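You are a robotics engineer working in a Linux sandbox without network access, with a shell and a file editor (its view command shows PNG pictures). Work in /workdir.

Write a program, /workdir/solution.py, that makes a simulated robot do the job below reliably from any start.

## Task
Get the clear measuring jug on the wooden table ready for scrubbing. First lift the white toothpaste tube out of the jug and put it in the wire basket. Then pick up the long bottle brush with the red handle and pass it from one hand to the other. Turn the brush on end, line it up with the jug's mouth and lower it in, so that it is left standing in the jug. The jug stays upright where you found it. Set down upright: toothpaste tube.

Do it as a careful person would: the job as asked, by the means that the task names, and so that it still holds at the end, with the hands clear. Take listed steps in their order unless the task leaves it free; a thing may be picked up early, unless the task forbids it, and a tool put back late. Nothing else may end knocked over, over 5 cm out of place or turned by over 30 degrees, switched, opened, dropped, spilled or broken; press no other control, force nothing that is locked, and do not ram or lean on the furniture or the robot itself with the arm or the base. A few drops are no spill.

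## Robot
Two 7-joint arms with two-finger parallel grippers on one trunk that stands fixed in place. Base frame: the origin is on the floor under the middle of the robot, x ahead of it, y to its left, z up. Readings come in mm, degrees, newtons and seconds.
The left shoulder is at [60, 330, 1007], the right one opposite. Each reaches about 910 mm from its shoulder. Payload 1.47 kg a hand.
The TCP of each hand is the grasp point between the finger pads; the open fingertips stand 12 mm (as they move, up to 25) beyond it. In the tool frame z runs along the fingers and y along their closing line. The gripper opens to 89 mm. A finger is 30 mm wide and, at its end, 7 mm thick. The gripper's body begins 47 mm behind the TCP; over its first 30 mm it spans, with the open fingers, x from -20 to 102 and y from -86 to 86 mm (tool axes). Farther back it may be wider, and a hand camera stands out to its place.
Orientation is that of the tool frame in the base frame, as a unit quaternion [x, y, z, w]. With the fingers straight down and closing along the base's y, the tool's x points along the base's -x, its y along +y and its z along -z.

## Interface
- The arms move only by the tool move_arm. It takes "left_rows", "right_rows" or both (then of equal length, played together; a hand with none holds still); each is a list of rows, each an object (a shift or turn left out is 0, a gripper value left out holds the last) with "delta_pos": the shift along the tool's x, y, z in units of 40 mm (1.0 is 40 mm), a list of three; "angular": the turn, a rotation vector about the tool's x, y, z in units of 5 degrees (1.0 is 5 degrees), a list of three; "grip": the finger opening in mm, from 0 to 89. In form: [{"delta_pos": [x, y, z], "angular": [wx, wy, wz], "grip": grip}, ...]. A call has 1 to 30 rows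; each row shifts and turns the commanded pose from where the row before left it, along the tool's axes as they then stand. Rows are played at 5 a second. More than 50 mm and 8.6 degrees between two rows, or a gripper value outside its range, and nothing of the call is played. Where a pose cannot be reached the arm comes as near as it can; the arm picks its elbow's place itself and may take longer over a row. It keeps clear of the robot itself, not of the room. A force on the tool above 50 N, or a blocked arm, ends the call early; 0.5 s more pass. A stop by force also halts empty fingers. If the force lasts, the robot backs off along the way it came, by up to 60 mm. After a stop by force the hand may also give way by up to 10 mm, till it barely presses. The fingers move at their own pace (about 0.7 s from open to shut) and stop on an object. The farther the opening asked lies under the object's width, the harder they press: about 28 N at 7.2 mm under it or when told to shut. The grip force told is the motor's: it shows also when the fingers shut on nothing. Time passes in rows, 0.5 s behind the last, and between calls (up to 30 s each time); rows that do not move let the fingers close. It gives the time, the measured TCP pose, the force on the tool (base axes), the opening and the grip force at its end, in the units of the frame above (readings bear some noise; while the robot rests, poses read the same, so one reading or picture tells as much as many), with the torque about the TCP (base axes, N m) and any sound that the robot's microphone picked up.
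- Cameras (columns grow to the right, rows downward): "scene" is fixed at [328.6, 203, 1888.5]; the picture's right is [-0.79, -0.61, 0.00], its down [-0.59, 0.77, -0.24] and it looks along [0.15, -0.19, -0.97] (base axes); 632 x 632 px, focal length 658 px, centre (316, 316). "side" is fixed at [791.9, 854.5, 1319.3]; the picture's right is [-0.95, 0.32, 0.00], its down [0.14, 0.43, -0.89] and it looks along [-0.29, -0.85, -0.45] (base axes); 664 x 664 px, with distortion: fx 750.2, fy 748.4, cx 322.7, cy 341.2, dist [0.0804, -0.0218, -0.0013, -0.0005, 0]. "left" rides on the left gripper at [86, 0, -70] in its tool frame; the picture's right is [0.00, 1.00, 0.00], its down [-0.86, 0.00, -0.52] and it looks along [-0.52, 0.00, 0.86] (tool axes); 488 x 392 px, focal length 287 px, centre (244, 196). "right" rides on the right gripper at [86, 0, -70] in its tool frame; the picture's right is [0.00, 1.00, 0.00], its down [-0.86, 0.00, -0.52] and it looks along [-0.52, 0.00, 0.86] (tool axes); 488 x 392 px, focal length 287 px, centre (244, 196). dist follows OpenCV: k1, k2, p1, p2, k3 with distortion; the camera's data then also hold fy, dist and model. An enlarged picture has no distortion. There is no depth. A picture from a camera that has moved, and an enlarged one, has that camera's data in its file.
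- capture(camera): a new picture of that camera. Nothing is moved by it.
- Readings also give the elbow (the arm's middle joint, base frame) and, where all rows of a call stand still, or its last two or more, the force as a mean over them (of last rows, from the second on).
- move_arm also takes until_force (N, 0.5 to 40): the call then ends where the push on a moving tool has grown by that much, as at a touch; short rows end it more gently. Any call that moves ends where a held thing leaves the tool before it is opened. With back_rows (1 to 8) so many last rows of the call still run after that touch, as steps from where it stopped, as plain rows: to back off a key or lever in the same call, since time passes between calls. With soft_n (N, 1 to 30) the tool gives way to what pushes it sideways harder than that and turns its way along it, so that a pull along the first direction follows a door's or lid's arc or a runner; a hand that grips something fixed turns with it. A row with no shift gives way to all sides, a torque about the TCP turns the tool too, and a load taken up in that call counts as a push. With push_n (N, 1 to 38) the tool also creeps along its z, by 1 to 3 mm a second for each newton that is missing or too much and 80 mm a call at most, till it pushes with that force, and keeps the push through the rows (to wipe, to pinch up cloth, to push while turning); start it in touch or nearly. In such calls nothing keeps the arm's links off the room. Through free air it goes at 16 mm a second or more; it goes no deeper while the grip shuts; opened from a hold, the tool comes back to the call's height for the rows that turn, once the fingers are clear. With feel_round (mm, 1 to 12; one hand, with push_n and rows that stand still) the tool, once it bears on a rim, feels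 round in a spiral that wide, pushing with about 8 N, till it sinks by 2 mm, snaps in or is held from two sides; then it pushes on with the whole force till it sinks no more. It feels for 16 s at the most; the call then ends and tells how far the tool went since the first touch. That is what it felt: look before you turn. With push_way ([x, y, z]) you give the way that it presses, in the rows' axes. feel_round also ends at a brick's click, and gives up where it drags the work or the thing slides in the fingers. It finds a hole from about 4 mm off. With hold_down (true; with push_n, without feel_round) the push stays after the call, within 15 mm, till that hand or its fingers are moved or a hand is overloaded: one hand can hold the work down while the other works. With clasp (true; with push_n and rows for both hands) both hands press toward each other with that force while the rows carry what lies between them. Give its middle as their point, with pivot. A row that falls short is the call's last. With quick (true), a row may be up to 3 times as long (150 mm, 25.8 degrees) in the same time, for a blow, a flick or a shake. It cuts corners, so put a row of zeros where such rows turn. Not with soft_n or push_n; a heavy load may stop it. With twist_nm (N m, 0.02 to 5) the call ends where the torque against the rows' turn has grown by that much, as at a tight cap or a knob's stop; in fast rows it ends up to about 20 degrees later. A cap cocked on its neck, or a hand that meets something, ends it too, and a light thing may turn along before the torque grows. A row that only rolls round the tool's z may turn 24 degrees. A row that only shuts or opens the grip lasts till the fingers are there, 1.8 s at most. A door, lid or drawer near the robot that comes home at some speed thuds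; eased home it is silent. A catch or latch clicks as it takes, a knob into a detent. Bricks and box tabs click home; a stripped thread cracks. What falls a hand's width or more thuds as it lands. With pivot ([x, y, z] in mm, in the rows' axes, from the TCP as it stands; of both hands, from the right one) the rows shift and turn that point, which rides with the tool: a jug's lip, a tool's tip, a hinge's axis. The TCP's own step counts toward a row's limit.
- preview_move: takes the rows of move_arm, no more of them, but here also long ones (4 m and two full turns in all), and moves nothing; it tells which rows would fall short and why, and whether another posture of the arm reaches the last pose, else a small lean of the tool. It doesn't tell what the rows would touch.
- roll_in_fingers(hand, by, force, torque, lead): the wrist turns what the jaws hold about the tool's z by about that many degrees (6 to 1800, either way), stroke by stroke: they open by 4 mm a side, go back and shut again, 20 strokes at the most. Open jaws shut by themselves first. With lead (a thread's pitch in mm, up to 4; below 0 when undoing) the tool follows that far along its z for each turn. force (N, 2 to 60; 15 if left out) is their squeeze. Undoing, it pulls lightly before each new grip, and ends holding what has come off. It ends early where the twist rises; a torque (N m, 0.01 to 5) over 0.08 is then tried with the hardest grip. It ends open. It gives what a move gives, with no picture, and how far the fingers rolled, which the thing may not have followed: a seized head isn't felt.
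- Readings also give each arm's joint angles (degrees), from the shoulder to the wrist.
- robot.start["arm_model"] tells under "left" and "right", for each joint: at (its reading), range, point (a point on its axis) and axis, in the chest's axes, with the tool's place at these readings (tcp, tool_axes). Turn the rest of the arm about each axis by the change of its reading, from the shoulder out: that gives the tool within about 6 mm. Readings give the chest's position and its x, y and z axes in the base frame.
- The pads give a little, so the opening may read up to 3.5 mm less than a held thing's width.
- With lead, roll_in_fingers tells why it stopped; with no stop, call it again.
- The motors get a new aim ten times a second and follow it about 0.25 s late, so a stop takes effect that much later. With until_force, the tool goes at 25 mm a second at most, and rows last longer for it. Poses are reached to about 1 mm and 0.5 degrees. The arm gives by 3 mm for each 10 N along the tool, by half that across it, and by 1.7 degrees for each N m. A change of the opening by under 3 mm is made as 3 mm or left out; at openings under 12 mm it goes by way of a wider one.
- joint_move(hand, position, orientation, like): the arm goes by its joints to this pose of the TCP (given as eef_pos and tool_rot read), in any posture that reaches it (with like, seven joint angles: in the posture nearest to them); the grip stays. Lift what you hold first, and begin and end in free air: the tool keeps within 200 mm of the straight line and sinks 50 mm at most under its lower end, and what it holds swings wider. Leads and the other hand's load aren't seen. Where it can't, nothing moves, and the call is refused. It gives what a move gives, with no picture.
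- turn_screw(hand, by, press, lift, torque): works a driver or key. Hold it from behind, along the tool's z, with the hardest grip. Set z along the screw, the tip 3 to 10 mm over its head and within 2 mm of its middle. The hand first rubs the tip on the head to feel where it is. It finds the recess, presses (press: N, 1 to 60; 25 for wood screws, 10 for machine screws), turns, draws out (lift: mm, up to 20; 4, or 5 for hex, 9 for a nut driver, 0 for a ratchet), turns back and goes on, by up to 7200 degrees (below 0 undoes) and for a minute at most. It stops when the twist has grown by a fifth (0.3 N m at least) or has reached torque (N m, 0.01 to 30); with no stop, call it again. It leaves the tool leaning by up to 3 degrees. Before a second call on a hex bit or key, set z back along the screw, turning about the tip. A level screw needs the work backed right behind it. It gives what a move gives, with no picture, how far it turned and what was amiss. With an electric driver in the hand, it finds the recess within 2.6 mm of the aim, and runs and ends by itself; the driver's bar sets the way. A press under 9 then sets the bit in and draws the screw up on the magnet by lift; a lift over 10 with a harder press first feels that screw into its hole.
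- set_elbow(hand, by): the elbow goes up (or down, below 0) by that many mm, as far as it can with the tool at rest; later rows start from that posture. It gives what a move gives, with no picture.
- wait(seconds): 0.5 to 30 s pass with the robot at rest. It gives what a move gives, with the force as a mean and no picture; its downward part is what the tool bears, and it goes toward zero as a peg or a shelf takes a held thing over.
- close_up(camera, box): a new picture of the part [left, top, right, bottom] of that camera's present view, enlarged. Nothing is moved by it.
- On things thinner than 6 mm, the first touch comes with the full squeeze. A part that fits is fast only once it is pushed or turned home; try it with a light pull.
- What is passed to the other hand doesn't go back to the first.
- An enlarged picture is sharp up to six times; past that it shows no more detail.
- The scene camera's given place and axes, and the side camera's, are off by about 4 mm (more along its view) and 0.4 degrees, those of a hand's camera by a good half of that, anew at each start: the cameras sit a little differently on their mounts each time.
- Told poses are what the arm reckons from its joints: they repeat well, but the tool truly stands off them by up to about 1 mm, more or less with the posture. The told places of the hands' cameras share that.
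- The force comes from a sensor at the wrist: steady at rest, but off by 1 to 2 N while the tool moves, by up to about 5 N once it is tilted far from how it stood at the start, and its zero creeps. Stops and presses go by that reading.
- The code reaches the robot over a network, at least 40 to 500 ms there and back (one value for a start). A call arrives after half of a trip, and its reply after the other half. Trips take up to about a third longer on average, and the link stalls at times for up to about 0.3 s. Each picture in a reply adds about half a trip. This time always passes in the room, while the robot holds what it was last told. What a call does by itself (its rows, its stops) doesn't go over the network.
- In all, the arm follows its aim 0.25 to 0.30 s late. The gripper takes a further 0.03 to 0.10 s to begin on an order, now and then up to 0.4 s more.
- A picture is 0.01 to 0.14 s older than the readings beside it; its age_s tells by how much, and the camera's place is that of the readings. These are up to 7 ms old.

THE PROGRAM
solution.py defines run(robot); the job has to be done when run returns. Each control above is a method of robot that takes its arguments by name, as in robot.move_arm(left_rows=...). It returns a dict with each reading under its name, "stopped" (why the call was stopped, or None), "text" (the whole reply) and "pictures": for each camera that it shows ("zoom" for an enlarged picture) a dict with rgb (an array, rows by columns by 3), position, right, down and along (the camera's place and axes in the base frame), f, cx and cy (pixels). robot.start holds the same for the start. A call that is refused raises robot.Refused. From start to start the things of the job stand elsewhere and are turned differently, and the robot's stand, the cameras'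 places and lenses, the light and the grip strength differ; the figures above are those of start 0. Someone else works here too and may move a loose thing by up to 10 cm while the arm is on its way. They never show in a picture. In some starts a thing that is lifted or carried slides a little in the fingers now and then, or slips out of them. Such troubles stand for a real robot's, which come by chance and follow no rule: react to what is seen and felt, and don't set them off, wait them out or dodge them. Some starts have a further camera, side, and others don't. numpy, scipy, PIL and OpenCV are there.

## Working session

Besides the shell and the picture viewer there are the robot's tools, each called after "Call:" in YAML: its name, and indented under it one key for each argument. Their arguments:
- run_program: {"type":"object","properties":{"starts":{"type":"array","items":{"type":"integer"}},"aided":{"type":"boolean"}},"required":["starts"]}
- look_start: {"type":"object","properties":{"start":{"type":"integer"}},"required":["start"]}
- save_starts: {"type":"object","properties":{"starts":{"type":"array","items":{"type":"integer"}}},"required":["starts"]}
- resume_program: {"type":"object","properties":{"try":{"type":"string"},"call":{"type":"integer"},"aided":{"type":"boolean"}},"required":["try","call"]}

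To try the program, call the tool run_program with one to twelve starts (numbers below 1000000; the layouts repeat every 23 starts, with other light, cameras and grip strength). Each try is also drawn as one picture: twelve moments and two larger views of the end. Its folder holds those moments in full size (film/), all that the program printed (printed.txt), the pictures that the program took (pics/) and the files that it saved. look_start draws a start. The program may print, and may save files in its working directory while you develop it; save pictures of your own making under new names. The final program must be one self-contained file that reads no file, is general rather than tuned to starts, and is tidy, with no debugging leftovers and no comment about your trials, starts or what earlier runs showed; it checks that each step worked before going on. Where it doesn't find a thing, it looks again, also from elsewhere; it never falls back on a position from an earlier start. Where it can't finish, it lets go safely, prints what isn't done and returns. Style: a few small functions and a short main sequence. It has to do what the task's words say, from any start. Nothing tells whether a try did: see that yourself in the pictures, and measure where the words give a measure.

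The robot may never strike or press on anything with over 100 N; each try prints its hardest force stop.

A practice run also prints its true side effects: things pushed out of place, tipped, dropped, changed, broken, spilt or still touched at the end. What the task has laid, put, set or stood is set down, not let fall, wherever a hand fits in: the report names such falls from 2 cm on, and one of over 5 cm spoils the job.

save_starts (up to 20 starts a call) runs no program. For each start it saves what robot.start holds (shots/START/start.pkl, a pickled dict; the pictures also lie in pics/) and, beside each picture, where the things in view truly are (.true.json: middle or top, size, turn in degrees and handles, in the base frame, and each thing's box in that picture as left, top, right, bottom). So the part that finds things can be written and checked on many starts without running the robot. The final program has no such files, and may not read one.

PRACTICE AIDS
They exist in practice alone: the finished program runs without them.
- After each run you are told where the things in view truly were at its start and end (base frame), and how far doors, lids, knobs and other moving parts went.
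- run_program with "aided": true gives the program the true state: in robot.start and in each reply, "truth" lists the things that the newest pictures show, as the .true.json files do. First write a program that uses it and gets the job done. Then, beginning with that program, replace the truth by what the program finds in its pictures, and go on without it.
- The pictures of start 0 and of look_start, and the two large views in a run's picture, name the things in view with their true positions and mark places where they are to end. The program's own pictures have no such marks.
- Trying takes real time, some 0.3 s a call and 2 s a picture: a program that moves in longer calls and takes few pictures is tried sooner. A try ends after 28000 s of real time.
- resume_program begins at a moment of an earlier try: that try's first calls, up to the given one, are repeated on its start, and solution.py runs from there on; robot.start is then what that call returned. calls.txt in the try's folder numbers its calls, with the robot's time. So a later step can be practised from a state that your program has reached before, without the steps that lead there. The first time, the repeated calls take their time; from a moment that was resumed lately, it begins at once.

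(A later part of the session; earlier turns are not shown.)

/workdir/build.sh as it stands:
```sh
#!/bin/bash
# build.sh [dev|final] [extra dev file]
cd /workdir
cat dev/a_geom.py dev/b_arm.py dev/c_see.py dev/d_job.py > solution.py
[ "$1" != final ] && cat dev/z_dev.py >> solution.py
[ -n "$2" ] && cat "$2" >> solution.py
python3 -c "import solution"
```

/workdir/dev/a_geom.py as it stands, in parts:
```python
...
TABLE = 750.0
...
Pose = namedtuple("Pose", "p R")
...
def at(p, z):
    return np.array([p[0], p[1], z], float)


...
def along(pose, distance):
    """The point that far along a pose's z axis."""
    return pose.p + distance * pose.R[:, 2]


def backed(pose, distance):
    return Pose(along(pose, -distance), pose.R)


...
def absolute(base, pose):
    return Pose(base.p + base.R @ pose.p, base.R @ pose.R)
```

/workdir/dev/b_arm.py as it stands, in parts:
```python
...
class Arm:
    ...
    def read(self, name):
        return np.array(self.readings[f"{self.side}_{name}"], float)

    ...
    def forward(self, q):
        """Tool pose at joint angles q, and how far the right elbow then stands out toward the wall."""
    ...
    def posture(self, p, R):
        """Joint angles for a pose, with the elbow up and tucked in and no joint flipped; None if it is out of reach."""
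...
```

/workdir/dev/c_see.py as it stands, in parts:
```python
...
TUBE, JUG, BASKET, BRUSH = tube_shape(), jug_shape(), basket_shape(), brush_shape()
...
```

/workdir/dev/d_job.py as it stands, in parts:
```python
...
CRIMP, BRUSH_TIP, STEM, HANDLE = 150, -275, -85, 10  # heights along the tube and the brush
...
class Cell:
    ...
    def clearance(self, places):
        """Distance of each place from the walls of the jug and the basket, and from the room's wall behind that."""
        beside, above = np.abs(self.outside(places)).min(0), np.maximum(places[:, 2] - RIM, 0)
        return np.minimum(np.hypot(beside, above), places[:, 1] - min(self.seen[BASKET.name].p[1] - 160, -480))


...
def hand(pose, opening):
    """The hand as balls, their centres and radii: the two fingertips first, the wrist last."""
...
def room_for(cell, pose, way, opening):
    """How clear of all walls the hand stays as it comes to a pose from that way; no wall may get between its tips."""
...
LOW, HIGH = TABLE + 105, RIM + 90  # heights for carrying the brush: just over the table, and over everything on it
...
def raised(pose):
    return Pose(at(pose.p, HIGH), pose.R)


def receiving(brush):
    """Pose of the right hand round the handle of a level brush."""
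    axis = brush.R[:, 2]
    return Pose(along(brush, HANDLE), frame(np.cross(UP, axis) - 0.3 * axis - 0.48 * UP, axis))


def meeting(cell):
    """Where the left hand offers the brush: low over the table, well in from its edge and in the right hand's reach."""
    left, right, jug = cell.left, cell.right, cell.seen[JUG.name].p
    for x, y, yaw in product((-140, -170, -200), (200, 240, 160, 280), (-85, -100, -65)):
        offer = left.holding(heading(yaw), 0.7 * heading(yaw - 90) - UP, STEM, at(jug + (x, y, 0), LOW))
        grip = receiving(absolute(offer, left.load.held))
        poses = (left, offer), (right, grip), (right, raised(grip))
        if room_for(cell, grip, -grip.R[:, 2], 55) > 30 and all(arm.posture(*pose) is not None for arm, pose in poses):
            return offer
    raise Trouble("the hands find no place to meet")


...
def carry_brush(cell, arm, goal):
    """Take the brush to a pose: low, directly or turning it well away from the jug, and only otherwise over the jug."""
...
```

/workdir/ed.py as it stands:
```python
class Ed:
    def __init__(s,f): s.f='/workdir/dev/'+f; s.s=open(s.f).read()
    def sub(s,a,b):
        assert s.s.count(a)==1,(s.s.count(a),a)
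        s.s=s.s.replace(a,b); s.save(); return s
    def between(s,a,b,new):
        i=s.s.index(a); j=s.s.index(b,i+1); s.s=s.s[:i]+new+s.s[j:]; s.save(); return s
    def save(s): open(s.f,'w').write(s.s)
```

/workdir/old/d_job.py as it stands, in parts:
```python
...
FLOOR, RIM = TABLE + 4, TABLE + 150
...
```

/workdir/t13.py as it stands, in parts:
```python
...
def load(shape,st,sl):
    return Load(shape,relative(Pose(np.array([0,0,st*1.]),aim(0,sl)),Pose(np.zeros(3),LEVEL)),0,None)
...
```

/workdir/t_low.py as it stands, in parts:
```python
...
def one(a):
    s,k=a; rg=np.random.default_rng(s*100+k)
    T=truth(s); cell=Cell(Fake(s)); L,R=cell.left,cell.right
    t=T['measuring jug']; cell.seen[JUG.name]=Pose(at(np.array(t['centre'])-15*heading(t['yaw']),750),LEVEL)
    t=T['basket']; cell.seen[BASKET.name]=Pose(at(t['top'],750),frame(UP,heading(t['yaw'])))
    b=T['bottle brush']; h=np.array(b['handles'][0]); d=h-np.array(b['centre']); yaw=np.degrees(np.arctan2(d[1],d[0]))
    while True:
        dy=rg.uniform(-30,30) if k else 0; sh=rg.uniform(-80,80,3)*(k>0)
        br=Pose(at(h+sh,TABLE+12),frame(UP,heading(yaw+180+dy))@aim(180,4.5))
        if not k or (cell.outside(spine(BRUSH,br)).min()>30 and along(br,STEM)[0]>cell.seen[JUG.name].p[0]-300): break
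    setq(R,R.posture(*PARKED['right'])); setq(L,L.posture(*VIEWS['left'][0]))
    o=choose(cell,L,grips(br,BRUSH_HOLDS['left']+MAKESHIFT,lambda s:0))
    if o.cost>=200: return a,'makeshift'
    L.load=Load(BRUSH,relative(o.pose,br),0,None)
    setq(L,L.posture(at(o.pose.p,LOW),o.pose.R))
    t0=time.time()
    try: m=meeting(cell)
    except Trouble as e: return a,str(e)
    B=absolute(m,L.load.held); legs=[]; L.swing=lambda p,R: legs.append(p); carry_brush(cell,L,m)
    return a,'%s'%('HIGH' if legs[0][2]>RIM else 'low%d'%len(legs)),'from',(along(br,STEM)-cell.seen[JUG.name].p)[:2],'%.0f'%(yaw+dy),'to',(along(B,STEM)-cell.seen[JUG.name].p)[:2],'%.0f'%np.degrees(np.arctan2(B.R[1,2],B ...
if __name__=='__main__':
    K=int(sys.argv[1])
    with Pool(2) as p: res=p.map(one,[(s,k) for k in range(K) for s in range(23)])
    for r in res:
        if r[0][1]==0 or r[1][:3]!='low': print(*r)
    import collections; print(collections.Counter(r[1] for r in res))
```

```bash
cd /workdir && python3 - <<'E'
from ed import Ed
e=Ed('d_job.py')
e.sub("product((-140, -170, -200), (200, 240, 160, 280), (-85, -100, -65))","product((-165, -195, -135), (170, 205, 240, 280), (-70, -55, -85))")
e.sub("poses = (left, offer), (right, grip), (right, raised(grip))","poses = (left, offer), (right, backed(grip, -40)), (right, raised(grip))")
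s=open('t_low.py').read()
a=s.index("    B=absolute(m"); b=s.index("if __name__")
s=s[:a]+'''    B=absolute(m,L.load.held); legs=[]; L.swing=lambda p,R: legs.append(p); carry_brush(cell,L,m)
    g=receiving(B); qa=R.read('joint angles'); q=q0=R.posture(*backed(g,110)); d3=999
    for w in np.linspace(qa,q0,30):
        c,r=hand(R.forward(w)[0],55); d3=min(d3,(cell.clearance(c)-r).min(),(c[:,2]-r).min()-TABLE)
    def drift(q,P):
        for _ in range(4):
            f=lambda q:np.r_[R.forward(q)[0].p-P.p,250*Rotation.from_matrix(R.forward(q)[0].R@P.R.T).as_rotvec()]
            e=f(q); J=np.array([(f(q+0.01*d)-e)/0.01 for d in np.eye(7)]).T; q=q-np.linalg.pinv(J)@e
        return q
    for d in np.linspace(110,0,12): q=drift(q,backed(g,d))
    q1=q
    for z in np.linspace(g.p[2],HIGH,12): q=drift(q,Pose(at(g.p,z),g.R))
    return a,'%s'%('HIGH' if legs[0][2]>RIM else 'low%d'%len(legs)),(along(B,STEM)-cell.seen[JUG.name].p)[:2],'%.0f'%np.degrees(np.arctan2(B.R[1,2],B.R[0,2])),'room %.0f %.0f'%(d3,room_for(cell,g,-g.R[:,2],55)),'Lq4 %.0f'%L.posture(*m)[3],q0,q1,q[[3,4]]
'''+s[b:]
open('t_low3.py','w').write(s.replace("r[0][1]==0 or r[1][:3]!='low'","r[0][1]==0"))
E
./build.sh final; OMP_NUM_THREADS=1 python3 t_low3.py 4
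```

```text
(0, 0) low1 [-165.  170.] -70 room 56 62 Lq4 72 [ 53.  35.   2. 121.  24. -43.  86.] [ 52.  54.  -1.  94.  23. -34.  85.] [97. 33.]
(1, 0) low2 [-165.  170.] -70 room 75 66 Lq4 88 [ 39.  21.   5. 151.   9. -57.  94.] [ 39.  39.   4. 128.   7. -52.  92.] [132.  12.]
(2, 0) low1 [-165.  170.] -70 room 67 66 Lq4 73 [ 51.  34.   2. 124.  22. -44.  87.] [ 51.  52.  -0.  97.  21. -36.  86.] [100.  30.]
(3, 0) low2 [-165.  170.] -70 room 62 43 Lq4 72 [ 53.  35.   2. 121.  25. -43.  85.] [ 53.  54.  -1.  94.  24. -34.  85.] [96. 34.]
(4, 0) low1 [-165.  170.] -70 room 103 66 Lq4 44 [ 41.  35.   5. 121.  13. -42.  88.] [ 42.  54.   2.  93.  13. -33.  87.] [96. 19.]
(5, 0) low2 [-165.  170.] -70 room 79 66 Lq4 44 [ 42.  35.   5. 120.  13. -42.  88.] [ 43.  55.   2.  92.  13. -33.  87.] [95. 19.]
(6, 0) low1 [-165.  170.] -70 room 100 66 Lq4 73 [ 50.  33.   3. 126.  21. -45.  87.] [ 49.  51.   0.  99.  19. -37.  86.] [102.  28.]
(7, 0) low2 [-165.  170.] -85 room 55 50 Lq4 68 [ 58.  41.  13. 107.  63. -53.  61.] [ 57.  58.   8.  81.  63. -43.  53.] [74. 87.]
(8, 0) low1 [-165.  170.] -85 room 39 35 Lq4 61 [ 56.  26.   2. 139.  43. -54.  85.] [ 52.  43.  -1. 118.  36. -48.  86.] [118.  53.]
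(9, 0) low1 [-165.  170.] -70 room 103 66 Lq4 43 [ 38.  33.   6. 124.  10. -44.  90.] [ 39.  52.   4.  97.  10. -35.  88.] [101.  14.]
(10, 0) low3 [-165.  170.] -85 room 55 39 Lq4 67 [ 60.  34.   5. 123.  55. -52.  74.] [ 57.  50.   1. 101.  50. -44.  72.] [97. 74.]
(11, 0) low1 [-165.  170.] -70 room 94 66 Lq4 70 [ 34.  25.   7. 142.   5. -52.  93.] [ 35.  43.   5. 117.   5. -46.  91.] [121.   8.]
(12, 0) low3 [-165.  170.] -70 room 99 66 Lq4 73 [ 47.  31.   3. 129.  18. -46.  88.] [ 47.  50.   1. 103.  17. -38.  87.] [106.  25.]
(13, 0) low2 [-165.  170.] -70 room 43 51 Lq4 70 [ 61.  40.  -2. 110.  33. -38.  81.] [ 61.  61.  -8.  79.  35. -26.  80.] [82. 46.]
(14, 0) low1 [-165.  170.] -70 room 99 66 Lq4 73 [ 47.  31.   3. 129.  18. -46.  88.] [ 47.  50.   1. 103.  17. -39.  87.] [106.  25.]
(15, 0) low2 [-165.  170.] -85 room 76 74 Lq4 66 [ 60.  32.   4. 127.  52. -52.  77.] [ 56.  48.  -0. 105.  47. -44.  76.] [102.  69.]
(16, 0) low1 [-165.  170.] -70 room 77 66 Lq4 71 [ 38.  27.   6. 138.   9. -51.  92.] [ 38.  45.   4. 114.   8. -44.  91.] [117.  13.]
(17, 0) low1 [-165.  170.] -70 room 103 66 Lq4 35 [ 23.  28.   9. 136.  -4. -49.  94.] [ 26.  46.   8. 111.  -3. -42.  92.] [114.  -2.]
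(18, 0) low1 [-165.  170.] -70 room 100 66 Lq4 72 [ 52.  34.   2. 123.  23. -44.  86.] [ 51.  53.  -1.  96.  22. -35.  85.] [99. 31.]
(19, 0) low1 [-165.  170.] -70 room 93 66 Lq4 72 [ 53.  35.   1. 121.  24. -43.  86.] [ 52.  54.  -1.  94.  24. -34.  85.] [97. 33.]
(20, 0) low1 [-165.  170.] -70 room 82 66 Lq4 40 [ 30.  30.   8. 131.   3. -47.  92.] [ 32.  49.   7. 105.   3. -39.  90.] [109.   6.]
(21, 0) low2 [-165.  170.] -70 room 52 53 Lq4 44 [ 42.  35.   5. 120.  14. -42.  88.] [ 43.  55.   2.  92.  14. -33.  87.] [95. 20.]
(22, 0) low2 [-165.  170.] -70 room 54 55 Lq4 42 [ 33.  31.   7. 129.   5. -46.  91.] [ 35.  50.   6. 102.   5. -38.  90.] [106.   9.]
Counter({'low1': 48, 'low2': 32, 'HIGH': 7, 'low3': 5})
```

```bash
cd /workdir && python3 - <<'E'
from ed import Ed
e=Ed('d_job.py')
e.sub("poses = (left, offer), (right, backed(grip, -40)), (right, raised(grip))","poses = (left, backed(offer, 15)), (right, backed(grip, -40)), (right, raised(grip))  # with reach to spare")
E
./build.sh final; awk 'length>120' solution.py; OMP_NUM_THREADS=1 python3 t_low3.py 1 | cut -c1-62
```

```text
(0, 0) low1 [-165.  170.] -70 room 56 62 Lq4 72 [ 53.  35.   2
(1, 0) low2 [-165.  170.] -70 room 75 66 Lq4 88 [ 39.  21.   5
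(2, 0) low1 [-165.  170.] -70 room 67 66 Lq4 73 [ 51.  34.   2
(3, 0) low2 [-165.  170.] -70 room 62 43 Lq4 72 [ 53.  35.   2
(4, 0) low1 [-165.  170.] -70 room 103 66 Lq4 44 [ 41.  35.   
(5, 0) low2 [-165.  170.] -70 room 79 66 Lq4 44 [ 42.  35.   5
(6, 0) low1 [-165.  170.] -70 room 100 66 Lq4 73 [ 50.  33.   
(7, 0) low2 [-165.  170.] -85 room 55 50 Lq4 68 [ 58.  41.  13
(8, 0) low1 [-165.  170.] -85 room 39 35 Lq4 61 [ 56.  26.   2
(9, 0) low1 [-195.  170.] -70 room 103 94 Lq4 63 [ 41.  31.   
(10, 0) low3 [-165.  170.] -85 room 55 39 Lq4 67 [ 60.  34.   
(11, 0) low1 [-165.  170.] -70 room 94 66 Lq4 70 [ 34.  25.   
(12, 0) low3 [-165.  170.] -70 room 99 66 Lq4 73 [ 47.  31.   
(13, 0) low2 [-165.  170.] -70 room 43 51 Lq4 70 [ 61.  40.  -
(14, 0) low1 [-165.  170.] -70 room 99 66 Lq4 73 [ 47.  31.   
(15, 0) low2 [-165.  170.] -85 room 76 74 Lq4 66 [ 60.  32.   
(16, 0) low1 [-165.  170.] -70 room 77 66 Lq4 71 [ 38.  27.   
(17, 0) low1 [-165.  280.] -70 room 103 81 Lq4 44 [ 42.  35.  
(18, 0) low1 [-165.  170.] -70 room 100 66 Lq4 72 [ 52.  34.  
(19, 0) low1 [-165.  170.] -70 room 93 66 Lq4 72 [ 53.  35.   
(20, 0) low1 [-165.  240.] -70 room 103 66 Lq4 44 [ 42.  35.  
(21, 0) low2 [-165.  170.] -70 room 52 53 Lq4 44 [ 42.  35.   
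(22, 0) low2 [-165.  280.] -55 room 74 47 Lq4 55 [ 20.  46.  2
Counter({'low1': 13, 'low2': 8, 'low3': 2})
```

```bash
cd /workdir && cp solution.py old/solution_041.py
```

```text
(no output)
```

Call:
run_program:
  starts: [224,225,226,227,228,229,230,231,232,233,234,243]

```text
start 224: the program ran to its end; ended at 277 s after 152 calls; force stops 0; side effects: none; picture: runs/041_start224/film.png
truly, at the start (base frame, mm): toothpaste tube middle [780.0, -13.0, 836.0], turned -90.0 degrees; basket top [650.0, -402.0, 755.0], turned 8.0 degrees; bottle brush middle [677.0, 269.0, 782.0], turned 27.0 degrees; measuring jug middle [780.0, -28.0, 822.0], turned -90.0 degrees
truly, at the end (base frame, mm): toothpaste tube middle [650.0, -404.0, 837.0], turned -99.0 degrees; basket top [650.0, -402.0, 755.0], turned 8.0 degrees; bottle brush middle [772.0, -2.0, 915.0], turned -19.0 degrees; measuring jug middle [780.0, -28.0, 822.0], turned -90.0 degrees; wire basket middle [650.0, -402.0, 825.0], turned 8.0 degrees; yellow bottle lid middle [1044.0, 182.0, 907.0], turned to -0.0 degrees (shut 0.0, open 150.0)
truly, parts that move: navy bottle lid turns from 0 (shut) to 150 (open) degrees: -0 at the start, -0 to -0 on the way, -0 at the end; navy bottle lid turns from 0 (shut) to 150 (open) degrees: -0 at the start, -0 to -0 on the way, -0 at the end; cream bottle lid turns from 0 (shut) to 150 (open) degrees: -0 at the start, -0 to -0 on the way, -0 at the end; yellow bottle lid turns from 0 (shut) to 150 (open) degrees: -0 at the start, -0 to -0 on the way, -0 at the end; navy bottle lid turns from 0 (shut) to 150 (open) degrees: -0 at the start, -0 to -0 on the way, -0 at the end
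move_tube: the toothpaste tube slipped out of the right hand
move_brush: the brush slipped out of the left hand
Done.

start 225: the program ran to its end; ended at 181 s after 112 calls; force stops 0; side effects: none; picture: runs/041_start225/film.png
truly, at the start (base frame, mm): toothpaste tube middle [730.0, 123.0, 836.0], turned -90.0 degrees; basket top [577.0, -270.0, 755.0], turned 116.0 degrees; bottle brush middle [590.0, 357.0, 782.0], turned 81.0 degrees; measuring jug middle [730.0, 108.0, 822.0], turned -90.0 degrees
truly, at the end (base frame, mm): toothpaste tube middle [614.0, -259.0, 837.0], turned -82.0 degrees; basket top [577.0, -270.0, 755.0], turned 116.0 degrees; bottle brush middle [727.0, 127.0, 915.0], turned -58.0 degrees; measuring jug middle [730.0, 108.0, 822.0], turned -90.0 degrees; wire basket middle [577.0, -270.0, 825.0], turned 116.0 degrees; yellow bottle lid middle [994.0, 318.0, 907.0], turned to -0.0 degrees (shut 0.0, open 150.0)
truly, parts that move: navy bottle lid turns from 0 (shut) to 150 (open) degrees: -0 at the start, -0 to -0 on the way, -0 at the end; navy bottle lid turns from 0 (shut) to 150 (open) degrees: -0 at the start, -0 to -0 on the way, -0 at the end; cream bottle lid turns from 0 (shut) to 150 (open) degrees: -0 at the start, -0 to -0 on the way, -0 at the end; yellow bottle lid turns from 0 (shut) to 150 (open) degrees: -0 at the start, -0 to -0 on the way, -0 at the end; navy bottle lid turns from 0 (shut) to 150 (open) degrees: -0 at the start, -0 to -0 on the way, -0 at the end
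move_brush: the brush was not seen where it had been
Done.

start 226: the program ran to its end; ended at 203 s after 121 calls; force stops 0; side effects: none; picture: runs/041_start226/film.png
truly, at the start (base frame, mm): toothpaste tube middle [730.0, 132.0, 836.0], turned -90.0 degrees; basket top [558.0, -243.0, 755.0], turned -135.0 degrees; bottle brush middle [507.0, 210.0, 782.0], turned 78.0 degrees; measuring jug middle [730.0, 117.0, 822.0], turned -90.0 degrees; wire basket middle [558.0, -243.0, 825.0], turned -135.0 degrees
truly, at the end (base frame, mm): toothpaste tube middle [561.0, -254.0, 837.0], turned -82.0 degrees; basket top [558.0, -243.0, 755.0], turned -135.0 degrees; bottle brush middle [729.0, 139.0, 915.0], turned -56.0 degrees; measuring jug middle [730.0, 117.0, 822.0], turned -90.0 degrees; wire basket middle [558.0, -243.0, 825.0], turned -135.0 degrees; yellow bottle lid middle [994.0, 327.0, 907.0], turned to -0.0 degrees (shut 0.0, open 150.0)
truly, parts that move: navy bottle lid turns from 0 (shut) to 150 (open) degrees: -0 at the start, -0 to -0 on the way, -0 at the end; navy bottle lid turns from 0 (shut) to 150 (open) degrees: -0 at the start, -0 to -0 on the way, -0 at the end; cream bottle lid turns from 0 (shut) to 150 (open) degrees: -0 at the start, -0 to -0 on the way, -0 at the end; yellow bottle lid turns from 0 (shut) to 150 (open) degrees: -0 at the start, -0 to -0 on the way, -0 at the end; navy bottle lid turns from 0 (shut) to 150 (open) degrees: -0 at the start, -0 to -0 on the way, -0 at the end
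move_tube: the toothpaste tube slipped out of the right hand
Done.

start 227: the program ran to its end; ended at 146 s after 95 calls; force stops 0; side effects: none; picture: runs/041_start227/film.png
truly, at the start (base frame, mm): toothpaste tube middle [780.0, 26.0, 836.0], turned -90.0 degrees; basket top [582.0, -309.0, 755.0], turned 15.0 degrees; bottle brush middle [612.0, 358.0, 782.0], turned 82.0 degrees; measuring jug middle [780.0, 11.0, 822.0], turned -90.0 degrees; wire basket middle [582.0, -309.0, 825.0], turned 15.0 degrees
truly, at the end (base frame, mm): toothpaste tube middle [586.0, -310.0, 837.0], turned -87.0 degrees; basket top [582.0, -309.0, 755.0], turned 15.0 degrees; bottle brush middle [775.0, 40.0, 915.0], turned -64.0 degrees; measuring jug middle [780.0, 11.0, 822.0], turned -90.0 degrees; wire basket middle [582.0, -309.0, 825.0], turned 15.0 degrees; yellow bottle lid middle [1044.0, 221.0, 907.0], turned to -0.0 degrees (shut 0.0, open 150.0)
truly, parts that move: navy bottle lid turns from 0 (shut) to 150 (open) degrees: -0 at the start, -0 to -0 on the way, -0 at the end; navy bottle lid turns from 0 (shut) to 150 (open) degrees: -0 at the start, -0 to -0 on the way, -0 at the end; cream bottle lid turns from 0 (shut) to 150 (open) degrees: -0 at the start, -0 to -0 on the way, -0 at the end; yellow bottle lid turns from 0 (shut) to 150 (open) degrees: -0 at the start, -0 to -0 on the way, -0 at the end; navy bottle lid turns from 0 (shut) to 150 (open) degrees: -0 at the start, -0 to -0 on the way, -0 at the end
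Done.

start 228: the program ran to its end; ended at 174 s after 92 calls; force stops 0; side effects: none; picture: runs/041_start228/film.png
truly, at the start (base frame, mm): toothpaste tube middle [780.0, 97.0, 836.0], turned -90.0 degrees; basket top [582.0, -205.0, 755.0], turned 16.0 degrees; bottle brush middle [577.0, 353.0, 782.0], turned -135.0 degrees; measuring jug middle [780.0, 82.0, 822.0], turned -90.0 degrees; wire basket middle [582.0, -205.0, 825.0], turned 16.0 degrees
truly, at the end (base frame, mm): toothpaste tube middle [586.0, -202.0, 837.0], turned -75.0 degrees; basket top [582.0, -205.0, 755.0], turned 16.0 degrees; bottle brush middle [773.0, 101.0, 915.0], turned -60.0 degrees; measuring jug middle [780.0, 82.0, 822.0], turned -90.0 degrees; wire basket middle [582.0, -205.0, 825.0], turned 16.0 degrees; yellow bottle lid middle [1044.0, 293.0, 907.0], turned to -0.0 degrees (shut 0.0, open 150.0)
truly, parts that move: yellow bottle lid turns from 0 (shut) to 150 (open) degrees: -0 at the start, -0 to -0 on the way, -0 at the end; navy bottle lid turns from 0 (shut) to 150 (open) degrees: -0 at the start, -0 to -0 on the way, -0 at the end; navy bottle lid turns from 0 (shut) to 150 (open) degrees: -0 at the start, -0 to -0 on the way, -0 at the end; cream bottle lid turns from 0 (shut) to 150 (open) degrees: -0 at the start, -0 to -0 on the way, -0 at the end; navy bottle lid turns from 0 (shut) to 150 (open) degrees: -0 at the start, -0 to -0 on the way, -0 at the end
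Done.

start 229: the program ran to its end; ended at 282 s after 184 calls; force stops 0; side effects: none; picture: runs/041_start229/film.png
truly, at the start (base frame, mm): toothpaste tube middle [780.0, 43.0, 836.0], turned -90.0 degrees; basket top [590.0, -290.0, 755.0], turned -58.0 degrees; bottle brush middle [694.0, 224.0, 782.0], turned -24.0 degrees; measuring jug middle [780.0, 28.0, 822.0], turned -90.0 degrees
truly, at the end (base frame, mm): toothpaste tube middle [614.0, -274.0, 837.0], turned -83.0 degrees; basket top [590.0, -290.0, 755.0], turned -58.0 degrees; bottle brush middle [779.0, 49.0, 915.0], turned -116.0 degrees; measuring jug middle [775.0, 26.0, 822.0], turned -83.0 degrees; wire basket middle [590.0, -290.0, 825.0], turned -58.0 degrees; yellow bottle lid middle [1044.0, 239.0, 907.0], turned to -0.0 degrees (shut 0.0, open 150.0)
truly, parts that move: navy bottle lid turns from 0 (shut) to 150 (open) degrees: -0 at the start, -0 to -0 on the way, -0 at the end; cream bottle lid turns from 0 (shut) to 150 (open) degrees: -0 at the start, -0 to -0 on the way, -0 at the end; yellow bottle lid turns from 0 (shut) to 150 (open) degrees: -0 at the start, -0 to -0 on the way, -0 at the end; navy bottle lid turns from 0 (shut) to 150 (open) degrees: -0 at the start, -0 to -0 on the way, -0 at the end; navy bottle lid turns from 0 (shut) to 150 (open) degrees: -0 at the start, -0 to -0 on the way, -0 at the end
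move_brush: the brush was not seen where it had been
move_brush: the brush slipped out of the left hand
move_brush: the brush slipped out of the left hand
move_brush: the left hand cannot reach [620. 327. 990.]
Done.

start 230: the program ran to its end; ended at 144 s after 99 calls; force stops 0; side effects: none; picture: runs/041_start230/film.png
truly, at the start (base frame, mm): toothpaste tube middle [730.0, 131.0, 836.0], turned -90.0 degrees; basket top [506.0, -288.0, 755.0], turned 84.0 degrees; bottle brush middle [576.0, 270.0, 782.0], turned 105.0 degrees; measuring jug middle [730.0, 116.0, 822.0], turned -90.0 degrees; wire basket middle [506.0, -288.0, 825.0], turned 84.0 degrees
truly, at the end (base frame, mm): toothpaste tube middle [554.0, -280.0, 837.0], turned -85.0 degrees; basket top [506.0, -288.0, 755.0], turned 84.0 degrees; bottle brush middle [730.0, 136.0, 915.0], turned -58.0 degrees; measuring jug middle [730.0, 116.0, 822.0], turned -90.0 degrees; wire basket middle [506.0, -288.0, 825.0], turned 84.0 degrees; yellow bottle lid middle [994.0, 326.0, 907.0], turned to -0.0 degrees (shut 0.0, open 150.0)
truly, parts that move: navy bottle lid turns from 0 (shut) to 150 (open) degrees: -0 at the start, -0 to -0 on the way, -0 at the end; navy bottle lid turns from 0 (shut) to 150 (open) degrees: -0 at the start, -0 to -0 on the way, -0 at the end; yellow bottle lid turns from 0 (shut) to 150 (open) degrees: -0 at the start, -0 to -0 on the way, -0 at the end; cream bottle lid turns from 0 (shut) to 150 (open) degrees: -0 at the start, -0 to -0 on the way, -0 at the end; navy bottle lid turns from 0 (shut) to 150 (open) degrees: -0 at the start, -0 to -0 on the way, -0 at the end
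Done.

start 231: the program ran to its end; ended at 186 s after 109 calls; force stops 0; side effects: none; picture: runs/041_start231/film.png
truly, at the start (base frame, mm): toothpaste tube middle [680.0, -5.0, 836.0], turned -90.0 degrees; basket top [566.0, -420.0, 755.0], turned 103.0 degrees; bottle brush middle [609.0, 288.0, 782.0], turned -175.0 degrees; measuring jug middle [680.0, -20.0, 822.0], turned -90.0 degrees
truly, at the end (base frame, mm): toothpaste tube middle [592.0, -391.0, 837.0], turned -95.0 degrees; basket top [566.0, -420.0, 755.0], turned 103.0 degrees; bottle brush middle [685.0, 8.0, 915.0], turned -79.0 degrees; measuring jug middle [680.0, -20.0, 822.0], turned -90.0 degrees; yellow bottle lid middle [944.0, 190.0, 907.0], turned to -0.0 degrees (shut 0.0, open 150.0); wire basket middle [566.0, -420.0, 825.0], turned 103.0 degrees
truly, parts that move: navy bottle lid turns from 0 (shut) to 150 (open) degrees: -0 at the start, -0 to -0 on the way, -0 at the end; navy bottle lid turns from 0 (shut) to 150 (open) degrees: -0 at the start, -0 to -0 on the way, -0 at the end; cream bottle lid turns from 0 (shut) to 150 (open) degrees: -0 at the start, -0 to -0 on the way, -0 at the end; yellow bottle lid turns from 0 (shut) to 150 (open) degrees: -0 at the start, -0 to -0 on the way, -0 at the end; navy bottle lid turns from 0 (shut) to 150 (open) degrees: -0 at the start, -0 to -0 on the way, -0 at the end
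move_brush: the brush was not seen where it had been
Done.

start 232: the program ran to its end; ended at 168 s after 98 calls; force stops 0; side effects: none; picture: runs/041_start232/film.png
truly, at the start (base frame, mm): toothpaste tube middle [730.0, 119.0, 836.0], turned -90.0 degrees; basket top [536.0, -222.0, 755.0], turned -171.0 degrees; bottle brush middle [514.0, 156.0, 782.0], turned 82.0 degrees; measuring jug middle [730.0, 104.0, 822.0], turned -90.0 degrees; wire basket middle [536.0, -222.0, 825.0], turned -171.0 degrees
truly, at the end (base frame, mm): toothpaste tube middle [562.0, -217.0, 837.0], turned -78.0 degrees; basket top [536.0, -222.0, 755.0], turned -171.0 degrees; bottle brush middle [729.0, 122.0, 915.0], turned -57.0 degrees; measuring jug middle [730.0, 104.0, 822.0], turned -90.0 degrees; wire basket middle [536.0, -222.0, 825.0], turned -171.0 degrees; yellow bottle lid middle [994.0, 314.0, 907.0], turned to -0.0 degrees (shut 0.0, open 150.0)
truly, parts that move: navy bottle lid turns from 0 (shut) to 150 (open) degrees: -0 at the start, -0 to -0 on the way, -0 at the end; navy bottle lid turns from 0 (shut) to 150 (open) degrees: -0 at the start, -0 to -0 on the way, -0 at the end; cream bottle lid turns from 0 (shut) to 150 (open) degrees: -0 at the start, -0 to -0 on the way, -0 at the end; yellow bottle lid turns from 0 (shut) to 150 (open) degrees: -0 at the start, -0 to -0 on the way, -0 at the end; navy bottle lid turns from 0 (shut) to 150 (open) degrees: -0 at the start, -0 to -0 on the way, -0 at the end
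Done.

start 233: the program ran to its end; ended at 237 s after 150 calls; force stops 0; side effects: none; picture: runs/041_start233/film.png
truly, at the start (base frame, mm): toothpaste tube middle [730.0, 133.0, 836.0], turned -90.0 degrees; basket top [573.0, -214.0, 755.0], turned -84.0 degrees; bottle brush middle [658.0, 334.0, 782.0], turned -27.0 degrees; measuring jug middle [730.0, 118.0, 822.0], turned -90.0 degrees; wire basket middle [573.0, -214.0, 825.0], turned -84.0 degrees
truly, at the end (base frame, mm): toothpaste tube middle [612.0, -207.0, 837.0], turned -79.0 degrees; basket top [573.0, -214.0, 755.0], turned -84.0 degrees; bottle brush middle [724.0, 143.0, 915.0], turned -59.0 degrees; measuring jug middle [734.0, 115.0, 822.0], turned -92.0 degrees; wire basket middle [573.0, -214.0, 825.0], turned -84.0 degrees; yellow bottle lid middle [994.0, 328.0, 907.0], turned to -0.0 degrees (shut 0.0, open 150.0)
truly, parts that move: navy bottle lid turns from 0 (shut) to 150 (open) degrees: -0 at the start, -0 to -0 on the way, -0 at the end; navy bottle lid turns from 0 (shut) to 150 (open) degrees: -0 at the start, -0 to -0 on the way, -0 at the end; yellow bottle lid turns from 0 (shut) to 150 (open) degrees: -0 at the start, -0 to -0 on the way, -0 at the end; cream bottle lid turns from 0 (shut) to 150 (open) degrees: -0 at the start, -0 to -0 on the way, -0 at the end; navy bottle lid turns from 0 (shut) to 150 (open) degrees: -0 at the start, -0 to -0 on the way, -0 at the end
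move_tube: the toothpaste tube slipped out of the right hand
move_brush: the brush was not seen where it had been
Done.

start 234: the program ran to its end; ended at 558 s after 386 calls; force stops 0; side effects: none; picture: runs/041_start234/film.png
truly, at the start (base frame, mm): toothpaste tube middle [780.0, 93.0, 836.0], turned -90.0 degrees; basket top [593.0, -296.0, 755.0], turned -160.0 degrees; bottle brush middle [557.0, 207.0, 782.0], turned 100.0 degrees; measuring jug middle [780.0, 78.0, 822.0], turned -90.0 degrees
truly, at the end (base frame, mm): toothpaste tube middle [611.0, -300.0, 837.0], turned -87.0 degrees; basket top [597.0, -306.0, 755.0], turned -164.0 degrees; bottle brush middle [778.0, 100.0, 915.0], turned -60.0 degrees; measuring jug middle [780.0, 78.0, 822.0], turned -90.0 degrees; wire basket middle [597.0, -306.0, 825.0], turned -164.0 degrees; yellow bottle lid middle [1044.0, 289.0, 907.0], turned to -0.0 degrees (shut 0.0, open 150.0)
truly, parts that move: navy bottle lid turns from 0 (shut) to 150 (open) degrees: -0 at the start, -0 to -0 on the way, -0 at the end; navy bottle lid turns from 0 (shut) to 150 (open) degrees: -0 at the start, -0 to -0 on the way, -0 at the end; cream bottle lid turns from 0 (shut) to 150 (open) degrees: -0 at the start, -0 to -0 on the way, -0 at the end; yellow bottle lid turns from 0 (shut) to 150 (open) degrees: -0 at the start, -0 to -0 on the way, -0 at the end; navy bottle lid turns from 0 (shut) to 150 (open) degrees: -0 at the start, -0 to -0 on the way, -0 at the end
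move_tube: the toothpaste tube slipped out of the right hand
move_tube: the toothpaste tube slipped out of the right hand
move_tube: stopped in row 7 (right hand): the held thing left the tool; the commanded pose is now the measured one
move_tube: the toothpaste tube slipped out of the right hand
move_tube: stopped (right hand): the held thing left the tool; the commanded pose is now the measured one
move_tube: the toothpaste tube was not seen where it had been
Done.

start 243: the program ran to its end; ended at 294 s after 157 calls; force stops 0; side effects: none; picture: runs/041_start243/film.png
truly, at the start (base frame, mm): toothpaste tube middle [730.0, 185.0, 836.0], turned -90.0 degrees; basket top [535.0, -164.0, 755.0], turned -126.0 degrees; bottle brush middle [592.0, 326.0, 782.0], turned -177.0 degrees; measuring jug middle [730.0, 170.0, 822.0], turned -90.0 degrees; wire basket middle [535.0, -164.0, 825.0], turned -126.0 degrees
truly, at the end (base frame, mm): toothpaste tube middle [542.0, -173.0, 837.0], turned -72.0 degrees; basket top [535.0, -164.0, 755.0], turned -126.0 degrees; bottle brush middle [732.0, 193.0, 915.0], turned -52.0 degrees; measuring jug middle [730.0, 170.0, 822.0], turned -90.0 degrees; wire basket middle [535.0, -164.0, 825.0], turned -126.0 degrees; yellow bottle lid middle [994.0, 381.0, 907.0], turned to -0.0 degrees (shut 0.0, open 150.0)
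truly, parts that move: navy bottle lid turns from 0 (shut) to 150 (open) degrees: -0 at the start, -0 to -0 on the way, -0 at the end; navy bottle lid turns from 0 (shut) to 150 (open) degrees: -0 at the start, -0 to -0 on the way, -0 at the end; navy bottle lid turns from 0 (shut) to 150 (open) degrees: -0 at the start, -0 to -0 on the way, -0 at the end; yellow bottle lid turns from 0 (shut) to 150 (open) degrees: -0 at the start, -0 to -0 on the way, -0 at the end; cream bottle lid turns from 0 (shut) to 150 (open) degrees: -0 at the start, -0 to -0 on the way, -0 at the end
move_tube: the toothpaste tube slipped out of the right hand
move_brush: the brush slipped out of the left hand
move_brush: the brush was not seen where it had been
Done.
```

```bash
cd /workdir && ls && cmp solution.py old/solution_041.py && echo same && wc -l solution.py && ls -d */ && find . -maxdepth 3 -path '*041*' | head -50
```

```text
build.sh
dev
e_1.py
e_2.py
ed.py
ev.sh
fake.py
kin.py
l2.sh
lg.sh
log.txt
lt.sh
mont.py
o_edge.png
old
pics
runs
rv.py
shots
sm.sh
solution.py
start0
t1.py
t10.py
t11.py
t12.py
t13.py
t14.py
t15.py
t16.py
t17.py
t18.py
t19.py
t2.py
t20.py
t21.py
t22.py
t23.py
t24.py
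t25.py
t26.py
t3.py
t4.py
t5.py
t6.py
t7.py
t8.py
t9.py
t_low.py
t_low2.py
t_low3.py
t_reach.py
tab.py
tv.py
util.py
v
same
919 solution.py
dev/
old/
pics/
runs/
shots/
start0/
v/
./runs/041_start225
./runs/041_start225/film
./runs/041_start225/calls.txt
./runs/041_start225/solution.py
./runs/041_start225/printed.txt
./runs/041_start225/pics
./runs/041_start225/film.png
./runs/041_start228
./runs/041_start228/film
./runs/041_start228/calls.txt
./runs/041_start228/solution.py
./runs/041_start228/printed.txt
./runs/041_start228/pics
./runs/041_start228/film.png
./runs/041_start232
./runs/041_start232/film
./runs/041_start232/calls.txt
./runs/041_start232/solution.py
./runs/041_start232/printed.txt
./runs/041_start232/pics
./runs/041_start232/film.png
./runs/041_start227
./runs/041_start227/film
./runs/041_start227/calls.txt
./runs/041_start227/solution.py
./runs/041_start227/printed.txt
./runs/041_start227/pics
./runs/041_start227/film.png
./runs/041_start230
./runs/041_start230/film
./runs/041_start230/calls.txt
./runs/041_start230/solution.py
./runs/041_start230/printed.txt
./runs/041_start230/pics
./runs/041_start230/film.png
./runs/041_start234
./runs/041_start234/film
./runs/041_start234/calls.txt
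./runs/041_start234/solution.py
./runs/041_start234/printed.txt
./runs/041_start234/pics
./runs/041_start234/film.png
./runs/041_start224
./runs/041_start224/film
./runs/041_start224/calls.txt
./runs/041_start224/solution.py
./runs/041_start224/printed.txt
./runs/041_start224/pics
./runs/041_start224/film.png
./runs/041_start226
```

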